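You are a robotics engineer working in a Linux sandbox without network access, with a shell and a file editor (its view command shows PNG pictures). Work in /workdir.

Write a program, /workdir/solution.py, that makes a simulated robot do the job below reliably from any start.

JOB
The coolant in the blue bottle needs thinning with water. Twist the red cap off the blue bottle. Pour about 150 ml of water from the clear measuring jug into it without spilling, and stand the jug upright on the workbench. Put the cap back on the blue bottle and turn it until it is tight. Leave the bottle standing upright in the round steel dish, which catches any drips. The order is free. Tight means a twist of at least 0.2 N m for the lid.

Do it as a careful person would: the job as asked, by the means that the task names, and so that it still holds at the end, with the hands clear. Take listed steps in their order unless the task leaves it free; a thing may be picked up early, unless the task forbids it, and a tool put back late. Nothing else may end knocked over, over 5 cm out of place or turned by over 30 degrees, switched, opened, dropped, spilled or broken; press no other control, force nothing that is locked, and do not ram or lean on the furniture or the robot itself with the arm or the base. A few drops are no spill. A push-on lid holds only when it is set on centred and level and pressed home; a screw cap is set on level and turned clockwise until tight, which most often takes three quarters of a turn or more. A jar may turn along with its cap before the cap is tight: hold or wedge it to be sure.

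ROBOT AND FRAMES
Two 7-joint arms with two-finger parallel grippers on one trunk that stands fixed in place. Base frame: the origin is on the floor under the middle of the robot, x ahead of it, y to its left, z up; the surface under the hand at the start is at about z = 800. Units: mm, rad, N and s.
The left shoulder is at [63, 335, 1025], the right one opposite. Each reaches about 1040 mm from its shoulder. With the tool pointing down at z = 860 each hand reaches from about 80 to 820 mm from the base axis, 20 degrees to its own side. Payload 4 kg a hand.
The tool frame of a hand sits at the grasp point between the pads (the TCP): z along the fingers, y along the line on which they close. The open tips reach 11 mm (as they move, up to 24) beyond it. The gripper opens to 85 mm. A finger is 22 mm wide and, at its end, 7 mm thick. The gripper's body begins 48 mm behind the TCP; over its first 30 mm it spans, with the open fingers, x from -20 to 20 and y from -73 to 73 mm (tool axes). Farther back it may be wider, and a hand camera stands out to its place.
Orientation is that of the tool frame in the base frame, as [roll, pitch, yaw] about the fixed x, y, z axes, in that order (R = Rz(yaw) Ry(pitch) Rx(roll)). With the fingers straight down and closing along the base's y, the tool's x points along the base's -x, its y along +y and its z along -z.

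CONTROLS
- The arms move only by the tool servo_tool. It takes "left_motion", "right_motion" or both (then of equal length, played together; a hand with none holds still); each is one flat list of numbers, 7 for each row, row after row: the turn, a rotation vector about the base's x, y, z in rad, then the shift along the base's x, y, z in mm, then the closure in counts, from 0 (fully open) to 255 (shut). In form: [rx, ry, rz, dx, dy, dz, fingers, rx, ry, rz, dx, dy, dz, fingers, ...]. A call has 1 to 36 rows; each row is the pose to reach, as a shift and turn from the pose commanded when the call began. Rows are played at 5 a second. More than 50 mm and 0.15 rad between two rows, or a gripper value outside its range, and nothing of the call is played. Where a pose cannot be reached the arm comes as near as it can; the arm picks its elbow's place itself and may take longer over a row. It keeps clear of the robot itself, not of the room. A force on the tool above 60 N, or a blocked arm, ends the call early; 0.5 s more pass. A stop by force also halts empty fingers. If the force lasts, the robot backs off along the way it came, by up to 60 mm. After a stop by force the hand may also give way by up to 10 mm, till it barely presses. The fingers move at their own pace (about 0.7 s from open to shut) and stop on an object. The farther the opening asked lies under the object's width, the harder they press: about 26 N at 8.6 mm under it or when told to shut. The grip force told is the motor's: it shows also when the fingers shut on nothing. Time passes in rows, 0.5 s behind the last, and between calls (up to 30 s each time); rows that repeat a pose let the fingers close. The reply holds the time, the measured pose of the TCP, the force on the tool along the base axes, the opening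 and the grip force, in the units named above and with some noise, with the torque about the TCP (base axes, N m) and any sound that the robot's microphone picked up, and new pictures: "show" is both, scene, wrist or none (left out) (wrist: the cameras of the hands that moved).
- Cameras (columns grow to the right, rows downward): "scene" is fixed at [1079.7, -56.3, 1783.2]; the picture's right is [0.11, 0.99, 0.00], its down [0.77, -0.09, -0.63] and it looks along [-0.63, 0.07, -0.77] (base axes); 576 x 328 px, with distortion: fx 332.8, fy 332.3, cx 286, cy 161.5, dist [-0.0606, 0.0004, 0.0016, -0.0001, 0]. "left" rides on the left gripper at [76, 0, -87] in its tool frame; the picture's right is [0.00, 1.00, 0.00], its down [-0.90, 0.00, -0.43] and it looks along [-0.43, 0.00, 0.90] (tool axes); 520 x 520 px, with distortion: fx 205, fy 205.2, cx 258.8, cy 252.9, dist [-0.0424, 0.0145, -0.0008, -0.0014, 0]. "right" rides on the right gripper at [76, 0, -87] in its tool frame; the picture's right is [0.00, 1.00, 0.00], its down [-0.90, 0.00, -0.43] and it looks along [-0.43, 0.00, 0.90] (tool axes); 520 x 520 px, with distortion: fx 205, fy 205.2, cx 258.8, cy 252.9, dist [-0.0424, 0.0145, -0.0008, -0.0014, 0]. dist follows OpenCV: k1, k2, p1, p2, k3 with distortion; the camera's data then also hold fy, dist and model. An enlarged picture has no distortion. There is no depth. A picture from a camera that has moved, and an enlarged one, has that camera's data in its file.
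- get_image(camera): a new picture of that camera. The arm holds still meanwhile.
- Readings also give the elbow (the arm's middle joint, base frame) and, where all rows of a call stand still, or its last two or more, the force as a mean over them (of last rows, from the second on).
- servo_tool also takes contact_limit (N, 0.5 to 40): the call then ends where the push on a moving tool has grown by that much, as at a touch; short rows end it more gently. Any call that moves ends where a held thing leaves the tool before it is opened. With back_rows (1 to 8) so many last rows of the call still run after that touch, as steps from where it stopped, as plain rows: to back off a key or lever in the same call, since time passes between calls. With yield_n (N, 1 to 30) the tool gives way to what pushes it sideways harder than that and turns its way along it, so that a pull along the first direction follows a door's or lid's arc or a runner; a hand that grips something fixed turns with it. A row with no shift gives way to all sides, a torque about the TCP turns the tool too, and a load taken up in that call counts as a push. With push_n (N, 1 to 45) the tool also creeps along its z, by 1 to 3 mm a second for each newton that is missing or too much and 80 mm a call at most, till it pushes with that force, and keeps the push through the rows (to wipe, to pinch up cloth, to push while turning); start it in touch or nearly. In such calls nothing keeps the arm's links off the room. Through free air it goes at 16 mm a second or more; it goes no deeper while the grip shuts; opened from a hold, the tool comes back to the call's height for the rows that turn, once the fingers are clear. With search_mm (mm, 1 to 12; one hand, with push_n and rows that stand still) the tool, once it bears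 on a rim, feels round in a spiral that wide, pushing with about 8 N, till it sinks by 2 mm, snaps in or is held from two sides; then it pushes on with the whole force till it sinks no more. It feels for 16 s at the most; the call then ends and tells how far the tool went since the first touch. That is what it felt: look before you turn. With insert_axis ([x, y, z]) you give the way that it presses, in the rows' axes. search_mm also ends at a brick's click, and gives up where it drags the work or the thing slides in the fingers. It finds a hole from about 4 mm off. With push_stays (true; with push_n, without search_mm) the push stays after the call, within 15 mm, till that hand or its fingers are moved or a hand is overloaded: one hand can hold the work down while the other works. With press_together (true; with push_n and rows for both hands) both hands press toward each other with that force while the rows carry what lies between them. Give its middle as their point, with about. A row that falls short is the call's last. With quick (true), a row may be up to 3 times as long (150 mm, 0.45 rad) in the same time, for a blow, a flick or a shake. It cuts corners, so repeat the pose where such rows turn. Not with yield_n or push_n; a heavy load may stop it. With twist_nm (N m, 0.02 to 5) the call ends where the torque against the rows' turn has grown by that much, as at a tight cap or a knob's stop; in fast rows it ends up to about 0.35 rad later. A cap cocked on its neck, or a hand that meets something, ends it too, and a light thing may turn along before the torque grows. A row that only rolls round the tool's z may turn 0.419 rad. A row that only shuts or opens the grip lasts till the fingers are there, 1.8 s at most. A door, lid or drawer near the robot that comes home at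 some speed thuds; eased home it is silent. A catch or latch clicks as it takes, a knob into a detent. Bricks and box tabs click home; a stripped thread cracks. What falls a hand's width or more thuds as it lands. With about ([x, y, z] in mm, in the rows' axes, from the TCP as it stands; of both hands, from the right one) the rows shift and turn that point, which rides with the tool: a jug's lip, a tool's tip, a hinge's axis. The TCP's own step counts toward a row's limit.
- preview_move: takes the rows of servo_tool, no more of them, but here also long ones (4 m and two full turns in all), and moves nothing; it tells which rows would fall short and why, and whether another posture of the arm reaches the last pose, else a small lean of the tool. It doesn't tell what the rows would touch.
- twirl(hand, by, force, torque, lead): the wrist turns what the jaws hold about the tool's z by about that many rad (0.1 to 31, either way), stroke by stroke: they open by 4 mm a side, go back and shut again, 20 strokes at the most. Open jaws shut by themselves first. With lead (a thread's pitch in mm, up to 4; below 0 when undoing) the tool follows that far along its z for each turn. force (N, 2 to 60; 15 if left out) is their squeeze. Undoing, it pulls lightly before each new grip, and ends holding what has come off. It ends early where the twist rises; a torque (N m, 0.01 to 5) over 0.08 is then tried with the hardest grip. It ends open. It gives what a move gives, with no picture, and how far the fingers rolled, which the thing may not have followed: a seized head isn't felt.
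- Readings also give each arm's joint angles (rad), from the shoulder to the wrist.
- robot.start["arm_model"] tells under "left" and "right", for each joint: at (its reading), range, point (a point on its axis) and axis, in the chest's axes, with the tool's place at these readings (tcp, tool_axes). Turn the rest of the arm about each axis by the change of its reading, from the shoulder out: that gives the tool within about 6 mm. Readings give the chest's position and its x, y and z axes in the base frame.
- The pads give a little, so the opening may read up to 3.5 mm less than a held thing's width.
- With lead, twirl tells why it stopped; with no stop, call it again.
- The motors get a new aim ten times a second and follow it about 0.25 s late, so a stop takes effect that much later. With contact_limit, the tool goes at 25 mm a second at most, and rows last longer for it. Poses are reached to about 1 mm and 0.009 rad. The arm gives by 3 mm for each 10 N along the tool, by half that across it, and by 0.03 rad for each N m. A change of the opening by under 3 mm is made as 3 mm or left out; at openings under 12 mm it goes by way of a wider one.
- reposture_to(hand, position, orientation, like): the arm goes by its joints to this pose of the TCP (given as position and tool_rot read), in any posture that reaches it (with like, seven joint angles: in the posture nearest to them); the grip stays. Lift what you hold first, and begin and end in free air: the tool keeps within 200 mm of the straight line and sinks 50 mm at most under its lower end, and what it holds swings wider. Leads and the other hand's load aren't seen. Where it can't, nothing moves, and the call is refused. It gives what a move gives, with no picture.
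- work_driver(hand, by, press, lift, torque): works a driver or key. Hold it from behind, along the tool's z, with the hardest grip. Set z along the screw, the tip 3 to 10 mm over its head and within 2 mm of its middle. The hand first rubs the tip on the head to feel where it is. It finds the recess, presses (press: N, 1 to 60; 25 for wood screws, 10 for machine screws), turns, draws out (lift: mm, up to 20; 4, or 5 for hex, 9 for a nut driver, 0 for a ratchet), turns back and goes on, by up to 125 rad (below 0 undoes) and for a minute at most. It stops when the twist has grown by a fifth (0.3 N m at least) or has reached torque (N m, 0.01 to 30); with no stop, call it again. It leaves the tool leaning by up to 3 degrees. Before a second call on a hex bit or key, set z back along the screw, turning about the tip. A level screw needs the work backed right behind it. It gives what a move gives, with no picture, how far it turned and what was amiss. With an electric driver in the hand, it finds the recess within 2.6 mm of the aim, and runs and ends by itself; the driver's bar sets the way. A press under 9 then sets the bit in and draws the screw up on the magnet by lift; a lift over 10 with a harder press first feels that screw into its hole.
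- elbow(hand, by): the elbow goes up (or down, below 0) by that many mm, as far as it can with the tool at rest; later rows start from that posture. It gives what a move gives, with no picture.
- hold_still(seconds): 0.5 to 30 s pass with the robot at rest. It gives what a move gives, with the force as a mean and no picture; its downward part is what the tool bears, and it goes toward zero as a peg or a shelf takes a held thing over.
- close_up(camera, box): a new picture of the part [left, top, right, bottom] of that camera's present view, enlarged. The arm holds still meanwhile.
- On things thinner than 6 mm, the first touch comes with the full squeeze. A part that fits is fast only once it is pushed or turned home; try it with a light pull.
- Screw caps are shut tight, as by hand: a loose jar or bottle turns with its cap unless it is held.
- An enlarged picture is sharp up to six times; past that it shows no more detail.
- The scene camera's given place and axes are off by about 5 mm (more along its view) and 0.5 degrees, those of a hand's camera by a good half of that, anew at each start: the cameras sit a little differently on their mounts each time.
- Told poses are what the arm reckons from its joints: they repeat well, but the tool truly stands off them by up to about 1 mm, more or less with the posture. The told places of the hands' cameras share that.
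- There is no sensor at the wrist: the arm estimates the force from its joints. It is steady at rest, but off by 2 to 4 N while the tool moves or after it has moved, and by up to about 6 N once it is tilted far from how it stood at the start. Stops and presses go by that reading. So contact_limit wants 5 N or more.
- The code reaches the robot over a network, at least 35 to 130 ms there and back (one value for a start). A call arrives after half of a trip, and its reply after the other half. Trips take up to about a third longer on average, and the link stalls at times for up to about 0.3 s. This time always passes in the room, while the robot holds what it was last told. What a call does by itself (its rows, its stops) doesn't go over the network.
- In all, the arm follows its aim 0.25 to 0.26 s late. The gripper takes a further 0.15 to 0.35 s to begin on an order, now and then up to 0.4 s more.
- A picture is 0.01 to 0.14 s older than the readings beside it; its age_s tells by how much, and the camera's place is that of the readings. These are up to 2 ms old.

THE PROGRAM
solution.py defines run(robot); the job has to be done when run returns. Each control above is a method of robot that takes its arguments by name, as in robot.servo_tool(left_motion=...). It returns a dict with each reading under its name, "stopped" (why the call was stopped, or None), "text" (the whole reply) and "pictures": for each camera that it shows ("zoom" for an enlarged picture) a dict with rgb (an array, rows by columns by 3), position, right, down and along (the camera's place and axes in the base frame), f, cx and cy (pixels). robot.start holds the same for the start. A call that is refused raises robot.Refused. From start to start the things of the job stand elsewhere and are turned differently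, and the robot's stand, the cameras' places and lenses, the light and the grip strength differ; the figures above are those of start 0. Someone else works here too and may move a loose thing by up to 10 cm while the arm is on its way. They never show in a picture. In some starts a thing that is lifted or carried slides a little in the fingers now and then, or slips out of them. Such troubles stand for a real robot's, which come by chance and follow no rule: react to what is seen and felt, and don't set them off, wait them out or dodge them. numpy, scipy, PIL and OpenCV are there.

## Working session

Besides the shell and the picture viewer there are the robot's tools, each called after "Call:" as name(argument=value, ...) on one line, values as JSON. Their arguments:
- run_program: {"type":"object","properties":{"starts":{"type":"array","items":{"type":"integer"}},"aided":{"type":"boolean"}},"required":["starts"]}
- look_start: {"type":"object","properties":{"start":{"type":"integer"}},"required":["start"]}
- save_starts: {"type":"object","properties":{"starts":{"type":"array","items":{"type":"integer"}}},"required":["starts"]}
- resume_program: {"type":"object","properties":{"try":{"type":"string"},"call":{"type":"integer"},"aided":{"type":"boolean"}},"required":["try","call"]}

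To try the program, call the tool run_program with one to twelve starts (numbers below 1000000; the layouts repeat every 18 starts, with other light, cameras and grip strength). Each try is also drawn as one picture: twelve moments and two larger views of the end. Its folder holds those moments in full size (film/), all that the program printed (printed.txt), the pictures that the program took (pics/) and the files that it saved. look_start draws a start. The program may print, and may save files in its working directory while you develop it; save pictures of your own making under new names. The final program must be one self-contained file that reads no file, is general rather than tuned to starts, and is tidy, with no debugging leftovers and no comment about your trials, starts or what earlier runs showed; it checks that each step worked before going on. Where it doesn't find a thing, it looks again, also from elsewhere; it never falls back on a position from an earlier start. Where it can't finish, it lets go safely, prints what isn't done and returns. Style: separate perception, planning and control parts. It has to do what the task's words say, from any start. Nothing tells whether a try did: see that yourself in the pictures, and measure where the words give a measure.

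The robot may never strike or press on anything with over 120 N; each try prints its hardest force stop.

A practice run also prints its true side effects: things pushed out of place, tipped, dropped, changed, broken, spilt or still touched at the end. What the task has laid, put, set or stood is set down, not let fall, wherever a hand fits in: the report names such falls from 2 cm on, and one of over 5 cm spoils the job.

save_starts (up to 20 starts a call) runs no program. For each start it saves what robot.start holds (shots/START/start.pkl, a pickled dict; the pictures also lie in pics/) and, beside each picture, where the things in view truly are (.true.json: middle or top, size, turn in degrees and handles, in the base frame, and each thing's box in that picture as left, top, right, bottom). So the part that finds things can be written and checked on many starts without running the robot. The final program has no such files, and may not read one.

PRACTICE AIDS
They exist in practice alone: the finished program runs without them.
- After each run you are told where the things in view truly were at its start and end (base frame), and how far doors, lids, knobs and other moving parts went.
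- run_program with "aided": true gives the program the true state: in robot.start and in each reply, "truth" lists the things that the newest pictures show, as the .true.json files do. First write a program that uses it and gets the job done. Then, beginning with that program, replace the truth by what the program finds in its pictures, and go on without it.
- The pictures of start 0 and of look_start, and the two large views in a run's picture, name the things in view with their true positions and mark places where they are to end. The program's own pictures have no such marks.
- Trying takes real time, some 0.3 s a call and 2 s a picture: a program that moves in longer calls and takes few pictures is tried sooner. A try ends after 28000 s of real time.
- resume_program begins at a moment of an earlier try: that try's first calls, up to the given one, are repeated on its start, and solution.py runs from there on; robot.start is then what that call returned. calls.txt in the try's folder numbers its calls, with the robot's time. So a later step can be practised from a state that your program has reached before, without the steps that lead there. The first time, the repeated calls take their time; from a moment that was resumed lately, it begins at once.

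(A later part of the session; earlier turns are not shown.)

```bash
cd /workdir && cat src/30_planning.py src/40_control.py
```

```text
# ----------------------------------------------------------------------------------------------
# Planning: from places to poses of the tool
# ----------------------------------------------------------------------------------------------

SAFE_HEIGHT = BENCH + BOTTLE_HEIGHT + 55
LOOK_HEIGHT = BENCH + 430
SIDE_HEADING = -95.0
POUR_YAW = 180.0


def tool_axes(heading, lean=0.0):
    """Fingers down and the camera toward the heading; a lean swings the fingers that way."""
    return about_z(heading) @ about_y(-lean) @ np.diag([1.0, -1.0, -1.0])


def swing_and_heading(axes):
    """Split tool axes into a swing away from straight down and a heading."""
    sideways = np.cross(-UP, axes[:, 2])
    swing = sideways / np.sinc(math.acos(np.clip(-axes[2, 2], -1, 1)) / math.pi)
    return swing, bearing(rotation(-swing) @ axes[:, 0])


def cap_pose(top, heading, lean=0.0):
    """The pose in which the pads lie on the sides of a cap, clear of what is under it."""
    axes = tool_axes(heading, lean)
    return top + (0.06 * lean - 9.0) * UP - 11.0 * axes[:, 2], axes


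def side_pose(bottle, back=0.0):
    """The level pose that takes the bottle's flat faces from the left, camera on top."""
    heading = SIDE_HEADING + wrap(2 * (bottle.yaw - SIDE_HEADING)) / 2
    return at(bottle.place, BENCH + 122) - (32 + back) * toward(heading), tool_axes(heading, 90)


class Reach:
    """What an arm can reach, and how its wrist is wound there."""

    def __init__(self, start, name):
        model = start["arm_model"][name]
        joints = np.array(model["point"]) @ np.array(start["chest axes"]) + start["chest position"]
        local = np.array(model["point"])
        self.shoulder = at(joints[0], joints[1, 2])
        self.span = np.linalg.norm(joints[3] - joints[1]) + np.linalg.norm(joints[5] - joints[3]) - 25
        self.hand = np.linalg.norm(local[5] - model["tcp"])
        self.sense = 1 if name == "right" else -1

    def allows(self, position, axes):
        return np.linalg.norm(position - self.hand * axes[:, 2] - self.shoulder) < self.span

    def outward(self, place):
        return bearing(np.asarray(place)[:2] - self.shoulder[:2])

    def sweep(self, start, end, roll):
        """Poses between two, turning the way that keeps the last joint, now at roll, in range."""
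        (swing0, heading0), (swing1, heading1) = swing_and_heading(start[1]), swing_and_heading(end[1])
        wound = self.sense * math.degrees(roll)
        wound += wrap(heading0 - self.outward(start[0]) - wound)
        target = wrap(heading1 - self.outward(end[0]))
        count = 2 + int(abs(target - wound) / 7 + np.linalg.norm(swing1 - swing0) / 0.15)
        poses = []
        for k in np.linspace(0, 1, count)[1:]:
            position = start[0] + k * (end[0] - start[0])
            heading = self.outward(position) + wound + k * (target - wound)
            poses.append((position, rotation(swing0 + k * (swing1 - swing0)) @ tool_axes(heading)))
        return poses

    def viewpoint(self, target, camera, height):
        """The pose that puts the camera over a target, or as nearly over it as the arm allows."""
        offset, along = camera
        heading = self.outward(target)
        for back in range(0, 400, 15):
            lean = math.degrees(math.atan2(-along[0], along[2]) + math.atan2(back, height - BENCH))
            axes = tool_axes(heading, lean)
            position = at(target, height) - back * toward(heading) - axes @ offset
            if self.allows(position, axes):
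                return position, axes
        return None

    def least_lean(self, tops, heading):
        """The least lean with which the hand gets to all these cap tops."""
        for lean in range(0, 50, 5):
            if all(self.allows(*cap_pose(top, heading, lean)) for top in tops):
                return lean
        raise Failed("the bottle's place is out of reach")


def from_segment(points, a, b):
    """Distance of points from a line segment, as seen from above."""
    points, a, along = points[..., :2], a[:2], (b - a)[:2]
    share = np.clip((points - a) @ along / max(along @ along, 1e-9), 0, 1)
    return np.linalg.norm(points - a - share[..., None] * along, axis=-1)


def from_jug(points, jug):
    middle, ahead = at(jug.place, 0), toward(jug.yaw)
    body = from_segment(points, middle, middle + 14 * ahead) - RIM_RADIUS - 2
    return np.minimum(body, from_segment(points, middle, middle - (HANDLE_REACH - 10) * ahead) - 12)


def from_held_bottle(points, bottle):
    """Distance from the bottle and from the hand that holds it by its side."""
    middle, ahead = at(bottle.place, 0), side_pose(bottle)[1][:, 2]
    body = from_segment(points, middle - 32 * ahead, middle + 32 * ahead) - 33
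    return np.minimum(body, from_segment(points, middle - 110 * ahead, middle - 400 * ahead) - 75)


def handy_place(left, right):
    return (left.shoulder + right.shoulder)[:2] / 2 + [420, 20]


def choose_work_spot(bench, jug, left, right):
    """Bare bench for the bottle that suits both arms and leaves room round the jug."""
    handy = handy_place(left, right)
    spots = Grid(handy, 120, 10.0).xy.reshape(-1, 2)
    cost = (np.linalg.norm(spots - handy, axis=1)
            + 3 * np.maximum(290 - np.linalg.norm(spots - jug.place, axis=1), 0)
            + 10 * np.maximum(75 - bench.room(spots), 0))
    for spot in spots[cost.argsort()]:
        if bench.room(spot[None])[0] > 50 and right.allows(at(spot, SAFE_HEIGHT), tool_axes(0)):
            return spot
    raise Failed("there is no free place to work")


def hand_clearance(places, heading, bottle, jug):
    """The least gap between a hand that points down at these places and the tall things."""
    outline = [(x, y, 0) for x, y in [(0, 0), (-45, 0), (-25, 70), (25, 70), (-25, -70), (25, -70),
                                      (60, 45), (60, -45), (100, 40), (100, -40), (100, 0)]]
    points = places[:, None] + (np.array(outline) @ about_z(heading).T)[:, :2]
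    return np.minimum(from_held_bottle(points, bottle), from_jug(points, jug)).min(1)


def choose_cap_spot(bench, bottle, jug, reach):
    """Bare bench for the cap, with the hand's heading there."""
    spots = Grid(bottle.place, 260, 10.0).xy.reshape(-1, 2)
    spots = spots[[reach.allows(at(spot, SAFE_HEIGHT), tool_axes(0)) for spot in spots]]
    best = (-np.inf,)
    for heading in reach.outward(bottle.place) + np.arange(-135, 121, 15):
        merit = (np.minimum(hand_clearance(spots, heading, bottle, jug), 50)
                 + 2 * np.minimum(bench.room(spots) - 60, 0) - 0.02 * np.linalg.norm(spots - bottle.place, axis=1))
        if merit.max() > best[0]:
            best = merit.max(), spots[merit.argmax()], heading
    if best[0] < 0:
        raise Failed("there is no free place for the cap")
    return best[1:]


def choose_cap_heading(place, bottle, jug, reach):
    headings = reach.outward(place) + np.arange(-150, 151, 10)
    room = np.array([hand_clearance(place[None, :2], heading, bottle, jug)[0] for heading in headings])
    if room.max() < 0:
        raise Failed("the hand has no room at the cap")
    return headings[(np.minimum(room, 50) - 0.02 * np.abs(headings - reach.outward(place))).argmax()]


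def choose_route(start, end, bench, jug):
    """Places to pass so that a bottle carried low keeps away from the jug and bulky things."""
    def cost(via):
        line = np.vstack([np.linspace(start, via, 15), np.linspace(via, end, 15)])
        between = (np.linalg.norm(line - end, axis=1) > DISH_RADIUS + 90) & (np.linalg.norm(line - start, axis=1) > 60)
        return (gap(start, via) + gap(via, end) + 3 * np.maximum(100 - from_jug(line, jug), 0).sum()
                + 0.5 * np.maximum(75 - bench.headroom(line), 0)[between].sum())

    middle = (start + end) / 2
    return [min(Grid(middle, 150, 15.0).xy.reshape(-1, 2), key=lambda via: cost(via) + 0.05 * gap(via, middle)), end]


@dataclass
class JugHold:
    """The tool's pose in the jug's frame: one finger inside the wall, one behind the handle."""
    position: np.ndarray
    axes: np.ndarray

    @classmethod
    def planned(cls):
        return cls(np.array([-77.0, 0.0, 108.0]), tool_axes(-90))

    def standing(self, place, yaw, lift=0.0):
        return at(place, BENCH + lift) + about_z(yaw) @ self.position, about_z(yaw) @ self.axes

    def pouring(self, lip, tilt):
        jug = about_z(POUR_YAW) @ about_y(tilt)
        return lip + jug @ (self.position - LIP), jug @ self.axes


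def volume_at_level(level):
    heights = np.linspace(JUG_FLOOR, level, 50)
    return np.mean(np.pi * jug_inner_radius(heights) ** 2) * (level - JUG_FLOOR) / 1000


def tilt_that_keeps(volume):
    """The tilt at which just this much water stays in the jug."""
    heights = np.arange(JUG_FLOOR + 0.25, JUG_HEIGHT, 0.5)
    radius = jug_inner_radius(heights)
    tilts = np.arange(85.0, 5.0, -0.5)
    edge = LIP[0] - 1.5 - (LIP[2] - heights) / np.tan(np.radians(tilts))[:, None]
    half = np.arccos(np.clip(edge / radius, -1, 1))
    kept = (radius ** 2 * (half - np.sin(half) * np.cos(half))).sum(1) * 0.5 / 1000
    return float(np.interp(volume, kept, tilts))


def lip_over_mouth(tilt):
    """Where the lip is held while pouring, from the middle of the mouth."""
    return -3.0 * toward(POUR_YAW) + (14.0 + 0.5 * max(52.0 - tilt, 0.0)) * UP


# ----------------------------------------------------------------------------------------------
# Control: moving the arms and taking pictures
# ----------------------------------------------------------------------------------------------

OPEN, SHUT = 0, 255
MAX_ROWS = 36


class Interrupted(Failed):
    """A move ended early."""


class Arm:
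    """One arm with its gripper and camera."""

    def __init__(self, robot, readings, name):
        self.robot, self.readings, self.name = robot, readings, name
        self.reach = Reach(robot.start, name)
        self.mount = Mount()
        self.closure = OPEN
        self.first_view = first = View(robot.start["pictures"][name], self.mount)
        self.camera_offset = (first.origin - self.position) @ self.axes
        self.camera_axes = self.axes.T @ first.axes

    def read(self, key):
        return np.array(self.readings[f"{self.name}_{key}"], float)

    @property
    def position(self):
        return self.read("position")

    @property
    def axes(self):
        return Rotation.from_euler("xyz", self.read("tool_rot")).as_matrix()

    @property
    def pose(self):
        return self.position, self.axes

    def holds(self, width, slack=4.0):
        return self.closure == SHUT and abs(self.read("opening") - width) < slack

    def _note(self, reply):
        self.readings.update({key: value for key, value in reply.items() if value is not None})
        return reply.get("stopped")

    def _servo(self, rows, **options):
        motion = {f"{self.name}_motion": [float(x) for row in rows for x in (*row, self.closure)]}
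        return self._note(self.robot.servo_tool(**motion, **options))

    def _play(self, poses, speed, spin, **options):
        """Go through poses at no more than these speeds; tell why it was stopped, if it was."""
        steps = [self.pose]
        for position, axes in poses:
            shift, turn = position - steps[-1][0], turn_between(steps[-1][1], axes)
            count = math.ceil(5 * max(np.linalg.norm(shift) / speed, math.degrees(np.linalg.norm(turn)) / spin, 0.1))
            origin, base = steps[-1]
            steps += [(origin + k * shift, rotation(k * turn) @ base) for k in np.arange(1, count + 1) / count]
        steps = steps[1:]
        while steps:
            rows = [np.r_[turn_between(self.axes, axes), position - self.position]
                    for position, axes in steps[:MAX_ROWS]]
            count = next((k for k, row in enumerate(rows) if np.linalg.norm(row[:3]) > 2.8), len(rows))
            stopped = self._servo(rows[:count], **options)
            if stopped:
                return stopped
            position, axes = steps[count - 1]
            if np.linalg.norm(position - self.position) > 12 or np.linalg.norm(turn_between(self.axes, axes)) > 0.12:
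                raise Interrupted(f"the {self.name} hand fell short of its pose")
            steps = steps[count:]
        return None

    def follow(self, poses, speed=200.0, spin=36.0):
        stopped = self._play(poses, speed, spin)
        if stopped:
            raise Interrupted(stopped)

    def move(self, position, axes=None, speed=200.0, spin=36.0):
        self.follow([(position, self.axes if axes is None else axes)], speed, spin)

    def rise(self, by, speed=200.0):
        self.move(self.position + by * UP, speed=speed)

    def feel(self, position, axes=None, speed=25.0, limit=7.0):
        """Go toward a pose and stop at a touch; tell whether there was one."""
        pose = position, self.axes if axes is None else axes
        return bool(self._play([pose], speed, 20.0, contact_limit=limit))

    def sweep(self, position, axes, speed=200.0, spin=36.0):
        self.follow(self.reach.sweep(self.pose, (position, axes), self.read("joint angles")[6]), speed, spin)

    def travel(self, position, axes):
        """Go up over everything on the bench, and across to over a pose."""
        if self.position[2] < SAFE_HEIGHT - 15:
            self.move(at(self.position, SAFE_HEIGHT - 10))
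        self.sweep(at(position, max(position[2], SAFE_HEIGHT - 10)), axes)

    def reposture(self, position, axes, like):
        with warnings.catch_warnings():
            warnings.simplefilter("ignore")
            angles = Rotation.from_matrix(axes).as_euler("xyz")
        stopped = self._note(self.robot.reposture_to(
            hand=self.name, position=position.tolist(), orientation=angles.tolist(), like=list(like)))
        if stopped:
            raise Interrupted(stopped)

    def keep_elbow_up(self):
        lack = BENCH + 220 - self.read("elbow")[2]
        if lack > 20:
            self._note(self.robot.elbow(hand=self.name, by=float(lack)))

    def grip(self, closure):
        self.closure = closure
        self._servo([np.zeros(6)] * 2)

    def twirl(self, **options):
        reply = self.robot.twirl(hand=self.name, **options)
        self._note(reply)
        self.closure = SHUT if self.read("gripper_force") > 5 else OPEN
        return reply

    def wait(self, seconds):
        self._note(self.robot.hold_still(seconds=seconds))

    def look(self):
        return View(self.robot.get_image(camera=self.name)["pictures"][self.name], self.mount)

    def look_closely(self, point, radius):
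        """An enlarged picture of what lies within a radius of a point."""
        axes = self.axes @ self.camera_axes
        lens = View(dict(self.first_view.picture, position=self.position + self.axes @ self.camera_offset,
                         right=axes[:, 0], down=axes[:, 1], along=axes[:, 2]), self.mount)
        size = np.array(self.first_view.picture["rgb"].shape[1::-1])
        half = int(np.clip(radius * lens.scale(point), 30, size.min() / 2 - 1))
        middle = np.clip(np.round(lens.project(point)), half, size - half).astype(int)
        box = [*(middle - half).tolist(), *(middle + half).tolist()]
        return View(self.robot.close_up(camera=self.name, box=box)["pictures"]["zoom"], self.mount)

    def go_to_look(self, place, height=LOOK_HEIGHT):
        """Bring the camera over a place; tell whether the arm gets there."""
        pose = self.reach.viewpoint(place, (self.camera_offset, self.camera_axes[:, 2]), height)
        if pose:
            self.travel(*pose)
        return pose is not None
```

```bash
cd /workdir && cat src/50_job.py src/90_dev.py
```

```text
# ----------------------------------------------------------------------------------------------
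# The job, step by step
# ----------------------------------------------------------------------------------------------

SIDE_POSTURE = (-0.6, 1.3, -1.0, 1.6, -0.3, 1.3, 1.9)
CAP_GRIP, JUG_GRIP, SIDE_GRIP = 39.4, 49.8, 57.0
HALF_OPEN = 50
TRIES = 4


class Job:
    def __init__(self, robot):
        readings = dict(robot.start)
        self.left, self.right = Arm(robot, readings, "left"), Arm(robot, readings, "right")
        self.first_views = [self.right.first_view, self.left.first_view]
        self.bottle = self.jug = self.dish = self.cap = None

    # Looking for things

    def overviews(self):
        """Wide views of the bench: from where the hand is, then from other places."""
        yield self.right.look()
        for ahead, aside in [(420, 100), (420, -80), (420, 330), (650, 150), (650, -50)]:
            if self.right.go_to_look(self.right.reach.shoulder[:2] + [ahead, aside], LOOK_HEIGHT + 80):
                yield self.right.look()

    def search(self, name, last_seen, guess, inspect):
        """Inspect the place where a thing was last seen, then the places that wide views suggest."""
        def places():
            if last_seen is None:
                yield from (place for view in self.first_views for place in guess(view))
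            else:
                yield last_seen
            yield from (place for view in self.overviews() for place in guess(view))

        for place in places():
            found = inspect(place) if self.right.go_to_look(place) else None
            if found is not None:
                return found
        raise Failed(f"the {name} was not found")

    def within(self, places, distance):
        return [place for place in places if 230 < gap(place, self.right.reach.shoulder) < distance]

    def reach_grid(self):
        return Grid(self.right.reach.shoulder[:2] + [500, 150], 450, 4.0)

    def locate_bottle(self):
        def guess(view):
            return [bottle.place for bottle in [find_bottle(view)] if bottle]

        def inspect(place):
            return find_bottle(self.right.look_closely(at(place, BENCH + SHOULDER_HEIGHT), 110))

        self.bottle = self.search("bottle", self.bottle and self.bottle.place, guess, inspect)

    def locate_jug(self):
        def guess(view):
            return self.within(likely_jugs(view, self.reach_grid()), 700)[:2]

        def inspect(place):
            return find_jug(self.right.look_closely(at(place, BENCH + JUG_HEIGHT), 135), place, 55)

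        self.jug = self.search("jug", self.jug and self.jug.place, guess, inspect)

    def locate_dish(self):
        def guess(view):
            return self.within(likely_dishes(view, self.reach_grid()), 900)

        def inspect(place):
            return find_dish(self.right.look_closely(at(place, BENCH + DISH_HEIGHT), 140), place, 50)

        self.dish = self.search("dish", self.dish, guess, inspect)

    def locate_loose_cap(self):
        def guess(view):
            return self.within([top[:2] for top, _ in find_caps(view, BENCH + CAP_HEIGHT)], 700)

        def inspect(place):
            sighting = self.sight_cap(at(place, BENCH + CAP_HEIGHT), 70)
            return sighting and sighting[0][:2]

        self.cap = self.search("cap", self.cap, guess, inspect)

    def sight_cap(self, top, radius=45):
        """The cap's top, outline and picture, if it stands about there."""
        view = self.right.look_closely(top - CAP_HEIGHT / 2 * UP, radius)
        return next(((found, contour, view) for found, contour in find_caps(view, top[2])), None)

    # The bottle

    def take_by_cap(self, heading, lean, foot=BENCH):
        """Close the right hand on the cap of the standing bottle; tell whether it was there."""
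        top = at(self.bottle.place, foot + BOTTLE_HEIGHT)
        self.right.travel(*cap_pose(top + 45 * UP, heading, lean))
        sighting = self.sight_cap(top)
        if not sighting or gap(sighting[0], top) > 12:
            return False
        top = sighting[0]
        self.right.move(*cap_pose(top + 35 * UP, heading, lean))
        if not self.right.feel(*cap_pose(top, heading, lean)):
            self.right.grip(SHUT)
            if self.right.holds(CAP_GRIP):
                self.bottle.place = top[:2]
                return True
        self.let_go_and_rise()
        return False

    def let_go_and_rise(self, closure=OPEN):
        self.right.grip(closure)
        self.right.rise(45, speed=100)

    def set_down(self, expected, depth=10):
        """Lower what the right hand holds, which should land after so many mm, till it lands."""
        if expected > 12:
            self.right.rise(12 - expected, speed=60)
        return self.right.feel(self.right.position - (min(expected, 12) + depth) * UP, speed=12, limit=5.0)

    def carry(self, route):
        shift = self.right.position[:2] - self.bottle.place
        self.right.follow([(at(place + shift, self.right.position[2]), self.right.axes) for place in route], speed=80)
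        self.bottle.place = route[-1]

    def bring_bottle(self):
        """Stand the bottle between the arms, its narrow side toward the left hand."""
        right, reach = self.right, self.right.reach
        self.left.travel(self.left.reach.shoulder + [340, 0, 180], tool_axes(0))
        self.locate_jug()
        self.locate_bottle()
        views = [right.look()]
        right.go_to_look(handy_place(self.left.reach, reach), LOOK_HEIGHT + 60)
        bench = BenchMap(views + [right.look()], self.bottle)
        spot = choose_work_spot(bench, self.jug, self.left.reach, reach)
        for _ in range(TRIES + 1):
            self.locate_bottle()
            turn = wrap(2 * (SIDE_HEADING - self.bottle.yaw)) / 2
            if gap(self.bottle.place, spot) < 20 and abs(turn) < 8:
                return
            heading = reach.outward(self.bottle.place) - turn / 3
            lean = reach.least_lean([at(self.bottle.place, SAFE_HEIGHT)], heading)
            if not self.take_by_cap(heading, lean):
                continue
            try:
                right.rise(18, speed=40)
                self.carry(choose_route(self.bottle.place, spot, bench, self.jug))
                right.sweep(*cap_pose(at(spot, BENCH + BOTTLE_HEIGHT + 18), heading + turn, lean), spin=30)
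            except Interrupted:
                pass
            if right.holds(CAP_GRIP):
                self.set_down(18)
            self.let_go_and_rise()
        raise Failed("the bottle could not be brought to the work spot")

    def calibrate_camera(self):
        """Look at the cap from several sides to learn how the right camera sits."""
        right = self.right
        for _ in range(TRIES):
            top = at(self.bottle.place, BENCH + BOTTLE_HEIGHT)
            outward = right.reach.outward(top)
            sightings = [self.sight_cap(top)]
            right.go_to_look(top, LOOK_HEIGHT + 130)
            sightings.append(self.sight_cap(top))
            for roll, aside, height in [(90, 0, 45), (0, 70, 50), (-90, 0, 45)]:
                right.travel(top + height * UP + aside * toward(outward - 110), tool_axes(outward + roll))
                sightings.append(self.sight_cap(top))
            if all(sightings):
                place, misfit = calibrate(right.mount, [(view, contour) for _, contour, view in sightings], top)
                if misfit < 0.5:
                    self.bottle.place = place
                    return
            right.mount.error = np.zeros(6)
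            self.locate_bottle()
        raise Failed("the views of the cap do not agree")

    def hold_bottle(self):
        """Take the bottle by its flat faces with the left hand."""
        left = self.left
        position, axes = side_pose(self.bottle, 130)
        left.reposture(position + 170 * UP, axes, SIDE_POSTURE)
        left.move(*side_pose(self.bottle, 75), speed=120)
        left.keep_elbow_up()
        touched = left.feel(*side_pose(self.bottle))
        left.grip(SHUT)
        if touched or not left.holds(SIDE_GRIP):
            raise Failed("the left hand did not get the bottle")

    def release_bottle(self):
        left = self.left
        left.grip(OPEN)
        left.move(left.position - 110 * left.axes[:, 2], speed=80)
        left.rise(150)

    # The cap

    def uncap(self):
        right = self.right
        heading = right.reach.outward(self.bottle.place)
        if not self.take_by_cap(heading, 0):
            raise Failed("the cap was not where it should be")
        for _ in range(TRIES):
            right.twirl(by=-12.0, force=26.0, lead=-3.0)
            if right.holds(CAP_GRIP) and not right.feel(right.position + 25 * UP, limit=10.0):
                return
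        raise Failed("the cap did not come off")

    def park_cap(self, bench):
        right = self.right
        self.cap, heading = choose_cap_spot(bench, self.bottle, self.jug, right.reach)
        position, axes = cap_pose(at(self.cap, BENCH + CAP_HEIGHT), heading)
        right.travel(position, axes)
        right.move(position + 25 * UP, speed=120)
        self.set_down(25)
        self.let_go_and_rise(HALF_OPEN)

    def fetch_cap(self):
        right = self.right
        for _ in range(TRIES):
            self.locate_loose_cap()
            heading = choose_cap_heading(self.cap, self.bottle, self.jug, right.reach)
            top = at(self.cap, BENCH + CAP_HEIGHT)
            right.travel(*cap_pose(top, heading))
            right.closure = HALF_OPEN
            right.move(*cap_pose(top + 45 * UP, heading), speed=120)
            sighting = self.sight_cap(top)
            if sighting and gap(sighting[0], top) < 12:
                right.move(*cap_pose(sighting[0] + 30 * UP, heading))
                if not right.feel(*cap_pose(sighting[0], heading)):
                    right.grip(SHUT)
                    if right.holds(CAP_GRIP):
                        return
            self.let_go_and_rise()
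        raise Failed("the cap could not be picked up")

    def recap(self):
        right = self.right
        top = at(self.bottle.place, BENCH + BOTTLE_HEIGHT)
        heading = SIDE_HEADING + 90
        self.fetch_cap()
        right.travel(*cap_pose(top, heading))
        right.move(*cap_pose(top + 28 * UP, heading), speed=60)
        self.left.look_closely(top + 5 * UP, 40)
        right.feel(*cap_pose(top - 5 * UP, heading), speed=12, limit=6.0)
        self.left.look_closely(top + 5 * UP, 40)
        right.twirl(by=14.0, force=20.0, lead=3.0, torque=0.5)
        self.let_go_and_rise()
        self.left.look_closely(top + 5 * UP, 40)

    # The jug

    def hover_over_jug(self):
        """Stand over the jug's handle and measure the water; None if the jug has gone."""
        right = self.right
        right.closure = HALF_OPEN
        position, axes = JugHold.planned().standing(self.jug.place, self.jug.yaw, 105)
        if np.linalg.norm(right.position - position) > 100:
            right.travel(position, axes)
        right.move(position, axes, speed=120)
        view = right.look_closely(at(self.jug.place, BENCH + 110), 125)
        jug = find_jug(view, self.jug.place, 25, [self.jug.yaw])
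        if jug is None or gap(jug.place, self.jug.place) > 12:
            return None
        level, contrast = water_level(view, jug)
        return volume_at_level(level)

    def take_jug(self):
        """Grip the jug; tell how much water is in it."""
        right = self.right
        for _ in range(TRIES):
            self.locate_jug()
            volume = self.hover_over_jug()
            if volume is None:
                continue
            position, axes = JugHold.planned().standing(self.jug.place, self.jug.yaw)
            right.move(position + 55 * UP, axes)
            if not right.feel(position, axes, limit=6.0):
                right.grip(SHUT)
                if right.holds(JUG_GRIP):
                    return volume
            self.let_go_and_rise(HALF_OPEN)
        raise Failed("the jug could not be gripped")

    def turn_jug(self, hold, place, start_yaw, end_yaw):
        """Turn the lifted jug about its own axis."""
        right = self.right
        poses = right.reach.sweep(right.pose, hold.standing(place, end_yaw, 90), right.read("joint angles")[6])
        offset = swing_and_heading(hold.axes)[1]
        right.follow([hold.standing(place, swing_and_heading(axes)[1] - offset, 90) for _, axes in poses],
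                     speed=100, spin=30)

    def pour(self, dose):
        right, left = self.right, self.left
        mouth = at(self.bottle.place, BENCH + MOUTH_HEIGHT)
        behind = -toward(POUR_YAW)
        aside = toward(POUR_YAW + 90)
        stations = [mouth + 40 * behind + 200 * aside + 10 * UP, mouth + 55 * behind + 24 * UP, mouth + 8 * behind + 24 * UP]
        frames = [(stations[0] + 85 * behind + 5 * UP, 125), (mouth + 35 * behind, 62)]
        backgrounds = [left.look_closely(*frame) for frame in frames]
        volume = self.take_jug()
        hold = JugHold.planned()
        onset, end = tilt_that_keeps(volume), tilt_that_keeps(volume - dose)
        ready = onset - 7
        lay_by = stations[0] + LIP[0] * behind
        right.rise(15, speed=30)
        right.move(*hold.standing(self.jug.place, self.jug.yaw, 90), speed=80)
        right.move(*hold.standing(lay_by, self.jug.yaw, 90), speed=80)
        self.turn_jug(hold, lay_by, self.jug.yaw, POUR_YAW)
        right.follow([hold.pouring(stations[0], tilt) for tilt in np.linspace(0, ready, 12)], speed=80, spin=12)
        left.look_closely(*frames[0])
        right.follow([hold.pouring(stations[1] + 60 * aside, ready), hold.pouring(stations[1], ready)], speed=50)
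        left.look_closely(*frames[1])
        right.move(*hold.pouring(stations[2], ready), speed=30)
        left.look_closely(*frames[1])
        hold = self.correct_hold(hold)

        def over_mouth(tilt):
            return hold.pouring(mouth + lip_over_mouth(tilt), tilt)

        right.follow([over_mouth(tilt) for tilt in (ready + 2, onset - 2)], speed=15, spin=3)
        right.follow([over_mouth(tilt) for tilt in np.linspace(onset - 2, end, 5)], speed=15, spin=1.8)
        right.wait(4)
        right.follow([over_mouth(tilt) for tilt in np.linspace(end, end - 10, 4)], speed=40, spin=10)
        right.wait(1)
        right.follow([hold.pouring(lip, ready) for lip in (stations[2], stations[1], stations[1] + 60 * aside, stations[0])],
                     speed=60, spin=10)
        right.follow([hold.pouring(stations[0], tilt) for tilt in np.linspace(ready, 0, 12)], speed=80, spin=15)
        self.turn_jug(hold, lay_by, POUR_YAW, self.jug.yaw)
        right.move(*hold.standing(self.jug.place, self.jug.yaw, 90), speed=80)
        self.set_down(90)
        self.let_go_and_rise(HALF_OPEN)
        return volume - self.hover_over_jug()

    def correct_hold(self, hold):
        return hold

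    # The dish

    def stand_in_dish(self):
        right, reach = self.right, self.right.reach
        self.locate_dish()
        bench = BenchMap([right.look()], self.bottle)
        lift = DISH_HEIGHT + 18
        heading = reach.outward(self.dish)
        lean = reach.least_lean([at(self.dish, BENCH + BOTTLE_HEIGHT + lift + 15)], heading)
        self.release_bottle()
        self.locate_bottle()
        if not self.take_by_cap(heading, lean):
            raise Failed("the bottle could not be taken")
        right.rise(18, speed=40)
        via, _ = choose_route(self.bottle.place, self.dish, bench, self.jug)
        short = self.dish + 150 * unit(via - self.dish)
        self.carry([short] if gap(via, self.dish) < 150 else [via, short])
        right.look_closely(at(self.dish, BENCH + DISH_HEIGHT), 140)
        right.rise(lift - 18, speed=60)
        self.carry([self.dish])
        right.look_closely(at(self.dish, BENCH + DISH_HEIGHT), 140)
        self.set_down(lift - DISH_FLOOR, depth=DISH_FLOOR + 8)
        self.let_go_and_rise()
        right.go_to_look(self.dish)
        right.look_closely(at(self.dish, BENCH + DISH_HEIGHT), 140)

    def do(self):
        self.bring_bottle()
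        bench = BenchMap([self.right.look()], self.bottle)
        self.calibrate_camera()
        self.hold_bottle()
        self.left.look_closely(at(self.bottle.place, BENCH + BOTTLE_HEIGHT + 5), 40)
        self.uncap()
        self.park_cap(bench)
        self.left.look_closely(at(self.bottle.place, BENCH + BOTTLE_HEIGHT + 5), 40)
        print("poured", self.pour(DOSE))
        self.recap()
        self.stand_in_dish()


def run(robot):
    Job(robot).do()


# ---- development overlay ----
import pickle, inspect as _inspect, traceback as _tb, time as _time
_LOG = []; _T = {}; _OUT = []
def _say(*a):
    _OUT.append(' '.join(str(x) for x in a))
def _truth(reply):
    for t in reply.get('truth') or []:
        if t['name'] == 'lid' and t['centre'][0] > 1000: continue
        _T[t['name']] = t
def _caller():
    names = [f.function for f in _inspect.stack()[2:9] if f.function not in ('wrapped', 'places', '<genexpr>', '<listcomp>', 'do', 'run', '_run', 'search')]
    return '<'.join(names[:4])
def _brief(n):
    t = _T.get(n)
    return None if t is None else (t['centre'], t.get('yaw'), t.get('tilt'))
class _Spy:
    def __init__(s, robot): s.r = robot; s.start = robot.start; s.Refused = robot.Refused; s.n = 0; s.t = 0; _truth(robot.start)
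    def __getattr__(s, k):
        f = getattr(s.r, k)
        def call(**kw):
            o = f(**kw); s.n += 1; _truth(o); s.t = o.get('time') or s.t
            ex = [l[:230] for l in o['text'].split('\n') if not l.startswith(('left_', 'right_', 'chest', 'time', 'truth', 'stopped in', 'stops so', 'hardest')) and 'joints allow' not in l]
            if k in ('get_image', 'close_up'): ex = []
            if o.get('stopped') or ex:
                _say(f'  [{s.n} t{s.t:.0f}]', k, _caller(), '|', (o.get('stopped') or '')[:110], ex, 'R', o.get('right_position'), o.get('right_opening'))
            for h in ('left', 'right'):
                if o.get(h + '_elbow') and o[h + '_elbow'][2] < 990: _say('  LOW ELBOW', h, o[h + '_elbow'], _caller())
            return o
        return call
def _wrap_look(name):
    old = getattr(Arm, name)
    def wrapped(self, *a):
        v = old(self, *a)
        _LOG.append(dict(tag=_caller(), arm=self.name, kind=name, pic=v.picture, args=a, mount=self.mount.error.copy(), truth=dict(_T), n=self.robot.n,
                         readings={k: x for k, x in self.readings.items() if k.startswith(('left_', 'right_'))}))
        return v
    setattr(Arm, name, wrapped)
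_wrap_look('look'); _wrap_look('look_closely')
def _jug_true():
    J = _T['measuring jug']; yaw = J['yaw'] + 180
    return np.array(J['centre'][:2]) + 14 * toward(yaw)[:2], yaw
def _wrap_step(name):
    old = getattr(Job, name)
    def wrapped(self, *a, **k):
        r = old(self, *a, **k); info = ''
        if 'coolant bottle' in _T:
            if name in ('locate_bottle', 'calibrate_camera', 'take_by_cap', 'hold_bottle'):
                B = _T['coolant bottle']; info = f"err {(self.bottle.place - B['centre'][:2]).round(1)} {wrap(2 * (self.bottle.yaw - B['yaw'])) / 2:.1f} {_brief('coolant bottle')}"
            if name in ('locate_jug', 'hover_over_jug'):
                c, yaw = _jug_true(); info = f"err {(self.jug.place - c).round(1)} {wrap(self.jug.yaw - yaw):.1f} s{self.jug.score:.2f} {_brief('measuring jug')}"
            if name == 'locate_dish': info = f"err {(self.dish - _T['steel parts dish']['centre'][:2]).round(1)}"
            if name == 'locate_loose_cap': info = f"err {(self.cap - _T['lid']['centre'][:2]).round(1)} {_brief('lid')}"
            if name == 'recap': info = f"{_brief('lid')} {_brief('coolant bottle')}"
        if name == 'calibrate_camera': info += f" mount {(self.right.mount.error * [1, 1, 1, 57.3, 57.3, 57.3]).round(2)}"
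        if name == 'hold_bottle': info += f" {self.left.read('joint angles').round(2)} {self.left.read('elbow')} {self.left.read('opening')} {self.left.read('gripper_force')}"
        if name == 'take_jug': info += f" q {self.right.read('joint angles').round(2)} {self.right.read('opening')} {self.right.read('gripper_force')}"
        if name == 'park_cap': info += f" at {self.cap}"
        _say(f'[{self.right.robot.n} t{self.right.robot.t:.0f}]', name, np.round(r, 1) if isinstance(r, float) else r, info)
        return r
    setattr(Job, name, wrapped)
for _n in ('locate_bottle locate_jug locate_dish locate_loose_cap take_by_cap bring_bottle calibrate_camera hold_bottle uncap park_cap '
           'fetch_cap recap hover_over_jug take_jug pour stand_in_dish').split():
    if hasattr(Job, _n): _wrap_step(_n)
_run = run
def run(robot):
    t0 = _time.process_time()
    try:
        _run(_Spy(robot))
    except Exception:
        _say(_tb.format_exc()); print(_tb.format_exc()[-300:])
    finally:
        _say('cpu', round(_time.process_time() - t0, 1))
        open('log.txt', 'w').write('\n'.join(_OUT) + '\n')
        pickle.dump(_LOG, open('views.pkl', 'wb'))
```

```bash
cd /workdir && cat dev/exp11.py dev/t24.py dev/side.py dev/mont.py
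```

```text
def _exp(robot):
    job = Job(robot); R, L = job.right, job.left
    job.bring_bottle(); bench = BenchMap([R.look()], job.bottle)
    job.calibrate_camera(); job.hold_bottle()
    top = at(job.bottle.place, BENCH + BOTTLE_HEIGHT)
    L.look_closely(top + 5 * UP, 40)
    job.uncap(); job.park_cap(bench)
    R.go_to_look(job.bottle.place)
    mouth = at(job.bottle.place, BENCH + MOUTH_HEIGHT)
    behind, aside = -toward(POUR_YAW), toward(POUR_YAW + 90)
    st = [mouth + 40 * behind + 200 * aside + 14 * UP, mouth + 40 * behind + 24 * UP, mouth + 8 * behind + 24 * UP]
    frames = [(st[0] + 80 * behind, 125), (mouth + 55 * behind - 25 * UP, 85)]
    for f in frames: L.look_closely(*f)
    h = JugHold.planned()
    def tell(tag):
        J = _T['measuring jug']; Jx = R.axes @ h.axes.T; c = R.position + Jx @ (np.array([-14, 0, 72.5]) - h.position)
        _say(f'{tag} t{robot.t:.0f} tilt %.1f true' % np.degrees(np.arccos(min(Jx[2, 2], 1))), J['tilt'], ((J['centre'] - c) @ Jx).round(1), R.read('opening'), R.read('gripper_force'))
    v0 = job.take_jug(); p, y = job.jug.place, job.jug.yaw
    onset, end = tilt_that_keeps(v0), tilt_that_keeps(v0 - 150) + 3
    ready = onset - 5
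    lay_by = st[0] + LIP[0] * behind
    R.rise(60, speed=30); R.move(*h.standing(p, y, 90), speed=80); R.move(*h.standing(lay_by, y, 90), speed=80)
    job.turn_jug(h, lay_by, y, POUR_YAW)
    R.move(*h.standing(lay_by, POUR_YAW, 155), speed=60)
    for w in (0, 1, 2):
        if w: R.wait(w)
        L.look_closely(*frames[0]); tell('upright')
    R.follow([h.pouring(st[0] + (61.5 * (1 - t / ready)) * UP, t) for t in np.linspace(0, ready, 12)], speed=80, spin=12)
    R.wait(3); L.look_closely(*frames[0]); tell('far')
    if R.read('opening') < 49.3: _say('slid'); return
    R.follow([h.pouring(q, ready) for q in (st[1] + 60 * aside, st[1], st[2])], speed=50); L.look_closely(*frames[1]); tell('near')
    def over(t): return h.pouring(mouth + lip_over_mouth(t) + 2 * toward(POUR_YAW), t)
    R.follow([over(t) for t in (ready + 2, onset)], speed=15, spin=3)
    R.follow([over(t) for t in np.linspace(onset, end, 5)], speed=15, spin=1.8)
    R.wait(6)
    L.look_closely(*frames[1]); tell('end')
    R.follow([over(t) for t in np.linspace(end, end - 10, 4)], speed=40, spin=10); R.wait(1)
    R.follow([h.pouring(lip, ready) for lip in (st[2], st[1], st[1] + 60 * aside, st[0])], speed=60, spin=10)
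    R.follow([h.pouring(st[0] + (61.5 * (1 - t / ready)) * UP, t) for t in np.linspace(ready, 0, 12)], speed=80, spin=15)
    for w in (0, 1, 2):
        if w: R.wait(w)
        L.look_closely(*frames[0]); tell('upright')
    R.move(*h.standing(lay_by, POUR_YAW, 90), speed=60)
    job.turn_jug(h, lay_by, POUR_YAW, y)
    R.move(*h.standing(p, y, 90), speed=80); R.move(*h.standing(p, y, 35)); R.feel(*h.standing(p, y, -8), speed=20, limit=6.)
    job.let_go_and_rise(HALF_OPEN)
    v1 = job.hover_over_jug()
    print('v0 %.1f v1 %.1f poured %.1f onset %.1f end %.1f' % (v0, v1, v0 - v1, onset, end))
    job.recap(); job.stand_in_dish()
_run = _exp
from side import load, nominal
from solution import *
import time
TRUE={24:330,43:339,22:301,26:368,20:284}
def level(view, change, origin, axes):
    facing = bearing(view.origin - origin)
    outward = np.array([toward(facing + a) for a in np.arange(-50, 51, 2.0)])
    heights = np.arange(8, 90, 0.25)
    side = np.where(origin[2] + heights > view.origin[2], 1, -1)[:, None]
    wall = side * outward[:, None] * jug_inner_radius(heights)[:, None] + heights[:, None] * axes[:, 2]
    grey = view.sample(change, wall + origin)
    drop = np.clip(np.nan_to_num(grey[:, :-6] - grey[:, 6:]), -0.06, 0.06).mean(0)
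    l, h = peak_offsets(drop[None], heights[3:-3])
    return l[0], h[0], drop[np.abs(heights[3:-3]-l[0])>2].max()
PIV=JugHold.planned().position
for s in TRUE:
    L=load(f'runs/020_start{s}'); m=Mount(); V=[View(l['pic'],m) for l in L]
    top=at(L[0]['truth']['coolant bottle']['centre'],1026)
    for k in range(2):
        axes = about_z(bearing(top - V[0].origin) - 90); t0=time.time()
        mo,sh=align(V[0], np.clip(5*V[0].red -.5, 0, 1), cap_shell()[:,60:], top, axes, (10, 10, 12))
        print(s,'cap',(axes@mo[:3]).round(1),np.degrees(mo[4]).round(1),'s%.2f'%sh,'%.1fs'%(time.time()-t0))
        m.error[:3]-=(axes@mo[:3])@V[0].given_axes
    for i in range(3,min(12,len(L))):
        b=2 if i in (7,8) else 1
        d=V[i].change_since(V[b]); o,J=nominal(L[i]); t0=time.time()
        mo,sh=align(V[i], np.tanh(np.abs(d) / 0.05), jug_shell() - PIV, o+J@PIV, J, (8, 22, 6))
        J2=J@rotation(mo[3:]); o2=o+J@(PIV+mo[:3])-J2@PIV
        T=L[i]['truth']['measuring jug']
        txt=''
        if J[2,2]>.9:
            l=level(V[i],d,o2,J2); txt='L %.2f %.3f %.3f V %.0f true0 %d'%(*l,volume_at_level(l[0]),TRUE[s])
        print('   ',i,mo[:3].round(1),np.degrees(mo[4]).round(2),'s%.2f'%sh,'err',((o2+J2@[-14,0,72.5]-T['centre'])@J).round(1),txt,'%.1fs'%(time.time()-t0))
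    for i in range(12,len(L)):
        R=L[i]['readings']; t=top if i>12 else np.array(R['right_position'])+[0,0,-2]
        mo,sh=align(V[i], np.clip(5*V[i].red -.5, 0, 1), cap_shell()[:,(0 if i==12 else 60):], t, axes, (10, 10, 12))
        print('   cap',i,(axes@mo[:3]).round(1),np.degrees(mo[4]).round(1),'s%.2f'%sh,'true',(L[i]['truth']['lid']['centre']+11*UP-t).round(1),L[i]['truth']['lid']['tilt'])
import sys; sys.path.insert(0,'/workdir'); sys.path.insert(0,'/workdir/dev')
from solution import *
from mont import mont
import pickle

def jug_rings(r0=51.5, r1=60.0, z0=113., sl=12.5, pw=2.0, top=145.5, cr=4.0):
    heights = np.r_[0, 1, 2.5, np.arange(5, 146, 2.5)]
    angle = wrap(np.arange(120) * 3.0)
    rings = []
    for z in heights:
        spout = sl * np.clip((z - z0) / (145 - z0), 0, 1) ** pw * np.exp(-(angle / SPOUT_WIDTH) ** 2)
        r = r0 + (r1 - r0) * z / 145 - (cr - math.sqrt(max(cr * cr - max(cr - z, 0) ** 2, 0)))
        rings.append(ring(r + spout, z * top / 145, 120))
    return np.array(rings)

def pix(image, p):
    return map_coordinates(image, [p[..., 1], p[..., 0]], order=1, cval=np.nan)

def change(view, before):
    size = view.smooth.shape[:2]
    grid = np.stack(np.meshgrid(np.arange(size[1]), np.arange(size[0])), -1)
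    where = before.project(before.origin + 1000 * view.rays(grid)).astype(np.float32)
    old = cv2.remap(before.smooth, where, None, cv2.INTER_LINEAR, borderMode=cv2.BORDER_REPLICATE)
    ratio = np.log((view.smooth + 40) / (old + 40))
    return ratio

def outline(view, rings):
    mask = np.max([view.silhouette(rings[k:k + 2].reshape(-1, 3)) for k in range(len(rings) - 1)], axis=0)
    pixels = view.project(rings.reshape(-1, 3))
    depth = pix(distance_transform_edt(mask), pixels)
    order = np.argsort(depth)[:np.sum(depth < 1.5)]
    _, first = np.unique(pixels[order] // 5, axis=0, return_index=True)
    chosen = order[first]
    soft = cv2.GaussianBlur(np.float32(mask), (0, 0), 3)
    normals = -np.column_stack([pix(g, pixels[chosen]) for g in np.gradient(soft)[::-1]])
    return chosen, normals / np.linalg.norm(normals, axis=1, keepdims=True)

def load(r):
    L=[l for l in pickle.load(open('/workdir/'+r+'/views.pkl','rb')) if l['arm']=='left']
    return L
def nominal(l):
    R=l['readings']; p=np.array(R['right_position']); A=Rotation.from_euler('xyz',R['right_tool_rot']).as_matrix(); h=JugHold.planned()
    Jx=A@h.axes.T
    return p-Jx@h.position,Jx
if __name__=='__main__':
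    ims=[]
    for s in (24,43):
        L=load(f'runs/017_start{s}')
        for b,i in ((1,5),(2,6),(3,8)):
            A=View(L[b]['pic'],Mount()); B=View(L[i]['pic'],Mount())
            d=change(B,A); o,J=nominal(L[i]); W=jug_rings()@J.T+o
            k,n=outline(B,W)
            im=np.uint8(np.clip(128+d*800,0,255))
            for p in B.project(W.reshape(-1,3)[k]): cv2.circle(im,tuple(np.int32(np.round(p))),1,(0,255,0),-1)
            ims.append(im); print(len(k),np.median(d,axis=(0,1)),np.median(d[-60:,:100],axis=(0,1)))
    mont(ims,'v/a.png',3,1)
import sys,pickle,numpy as np,cv2
from PIL import Image
def mont(ims,out,cols=3,scale=1):
    if scale!=1: ims=[cv2.resize(a,None,fx=scale,fy=scale,interpolation=cv2.INTER_AREA if scale<1 else cv2.INTER_CUBIC) for a in ims]
    ims=[np.dstack([a]*3) if a.ndim==2 else a for a in ims]
    H=max(a.shape[0] for a in ims);W=max(a.shape[1] for a in ims)
    ims=[np.pad(a,((0,H-a.shape[0]),(0,W-a.shape[1]),(0,0))) for a in ims]
    while len(ims)%cols: ims.append(np.zeros((H,W,3),np.uint8))
    Image.fromarray(np.vstack([np.hstack(ims[i:i+cols]) for i in range(0,len(ims),cols)])).save(out)
if __name__=='__main__':
    Z=pickle.load(open(sys.argv[1],'rb'))
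    idx=eval(sys.argv[2]) if len(sys.argv)>2 else range(len(Z))
    mont([Z[i]['rgb'] for i in idx],'/workdir/v/a.png',int(sys.argv[3]) if len(sys.argv)>3 else 3,float(sys.argv[4]) if len(sys.argv)>4 else 1)
```

```bash
cd /workdir && ls runs | tail -12; ls runs/020_start24; cat runs/020_start24/log.txt; cat runs/020_start24/calls.txt | tail -5
```

```text
019_start19
019_start20
019_start22
019_start24
019_start26
019_start43
020_start19
020_start20
020_start22
020_start24
020_start26
020_start43
calls.txt
film
film.png
log.txt
pics
printed.txt
solution.py
views.pkl
[5 t19] locate_jug None err [-0.2  4.3] 0.5 s0.98 ([482.0, -302.0, 872.0], 60.0, 0)
[7 t21] locate_bottle None err [-2.8  4.1] 0.0 ([494.0, -90.0, 911.0], 3.0, 0)
[12 t25] locate_bottle None err [-3.  4.] 0.5 ([494.0, -90.0, 911.0], 3.0, 0)
[17 t32] take_by_cap True err [-0.9  2.5] 0.5 ([494.0, -88.0, 912.0], 3.0, 1)
  [22 t44] servo_tool _servo<_play<feel<set_down | stopped in row 9 (right hand): the force on the tool changed by as much as was asked; the commanded pose now l [] R [490.7, 19.3, 1027.9] 39.2
[26 t50] locate_bottle None err [-3.8  4.1] -0.5 ([495.0, 21.0, 911.0], 85.0, 0)
[26 t50] bring_bottle None 
[36 t64] calibrate_camera None err [-0.9  0.6] -0.5 ([495.0, 21.0, 911.0], 85.0, 0) mount [ 3.25  0.82 -0.88  0.29  0.28  0.52]
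[40 t79] hold_bottle None err [0.1 0.6] -0.5 ([494.0, 21.0, 912.0], 85.0, 0) [-0.7   1.52 -1.13  1.72 -0.5   0.77  2.24] [ 377.   605.9 1051.1] 56.8 24.4
[46 t88] take_by_cap True err [-1.1  0.7] -0.5 ([494.0, 21.0, 912.0], 85.0, 0)
  [47 t122] twirl twirl<uncap<_exp<<module> | it has come off its thread and is still held ['fingers rolled: -5.952', 'strokes: 4', 'stopped: it has come off its thread and is still held'] R [493.6, 21.1, 1036.3] 39.2
[48 t123] uncap None 
  [54 t138] servo_tool _servo<_play<feel<set_down | stopped in row 8 (right hand): the force on the tool changed by as much as was asked; the commanded pose now l [] R [602.8, -57.9, 824.2] 39.2
[56 t141] park_cap None  at [602.85705318 -58.29657909]
[62 t150] locate_jug None err [-0.3 -0.1] 0.0 s0.98 ([482.0, -302.0, 872.0], 60.0, 0)
[65 t157] hover_over_jug 346.2 err [-0.3 -0.1] 0.0 s0.98 ([482.0, -302.0, 872.0], 60.0, 0)
[68 t163] take_jug 346.2  q [ 0.42  0.51  0.36  1.68 -0.21  1.    2.63] 50.0 24.0
upright t177 tilt 0.2 true 0 [-1.3  0.6 -0.6] 50.0 24.4
upright t179 tilt 0.2 true 0 [-1.3  0.2 -1.4] 50.0 24.2
upright t181 tilt 0.2 true 0 [-1.3  0.3 -1.4] 50.0 24.1
far t191 tilt 50.3 true 50 [-1.5  0.4 -1.1] 50.0 24.3
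near t197 tilt 49.9 true 50 [-2.   0.  -1.5] 50.0 24.8
end t214 tilt 65.3 true 65 [-1.5  0.1 -1.5] 50.0 23.9
upright t228 tilt 0.3 true 0 [-1.9  0.8 -1.6] 49.6 24.2
upright t230 tilt 0.3 true 0 [-1.6  0.3 -1.6] 49.6 24.1
upright t233 tilt 0.3 true 0 [-1.6  0.3 -1.6] 49.6 24.7
  [101 t246] servo_tool _servo<_play<feel<_exp | stopped in row 11 (right hand): the force on the tool changed by as much as was asked; the commanded pose now  [] R [512.8, -246.8, 909.8] 49.6
[105 t250] hover_over_jug 209.0 err [-1.3 -2.1] 0.0 s0.98 ([483.0, -300.0, 872.0], 60.0, 0)
[108 t256] locate_loose_cap None err [0.2 1. ] ([603.0, -58.0, 811.0], 177.0, 0)
[114 t266] fetch_cap None 
  [119 t274] servo_tool _servo<_play<feel<recap | stopped in row 14 (right hand): the force on the tool changed by as much as was asked; the commanded pose now  [] R [493.3, 21.6, 1030.8] 39.2
  [121 t304] twirl twirl<recap<_exp<<module> | the twist at the wrist rose to the torque asked for ['fingers rolled: 4.468', 'strokes: 4', 'stopped: the twist at the wrist rose to the torque asked for'] R [493.5, 21.1, 1028.3] 58.0
[124 t306] recap None ([494.0, 22.0, 1016.0], -97.0, 0) ([494.0, 22.0, 912.0], 83.0, 0)
[126 t310] locate_dish None err [0.6 0.4]
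[132 t318] locate_bottle None err [-1.1  0.4] -0.5 ([494.0, 22.0, 911.0], 83.0, 0)
[137 t325] take_by_cap True err [-0.5  0.1] -0.5 ([494.0, 22.0, 912.0], 83.0, 0)
  [145 t336] servo_tool _servo<_play<feel<set_down | stopped in row 9 (right hand): the force on the tool changed by as much as was asked; the commanded pose now l [] R [770.6, -120.8, 1042.6] 39.6
[149 t340] stand_in_dish None 
cpu 3.6
145 336.2 s servo_tool
146 337.8 s servo_tool
147 339.0 s servo_tool
148 340.0 s servo_tool
149 340.0 s close_up
```

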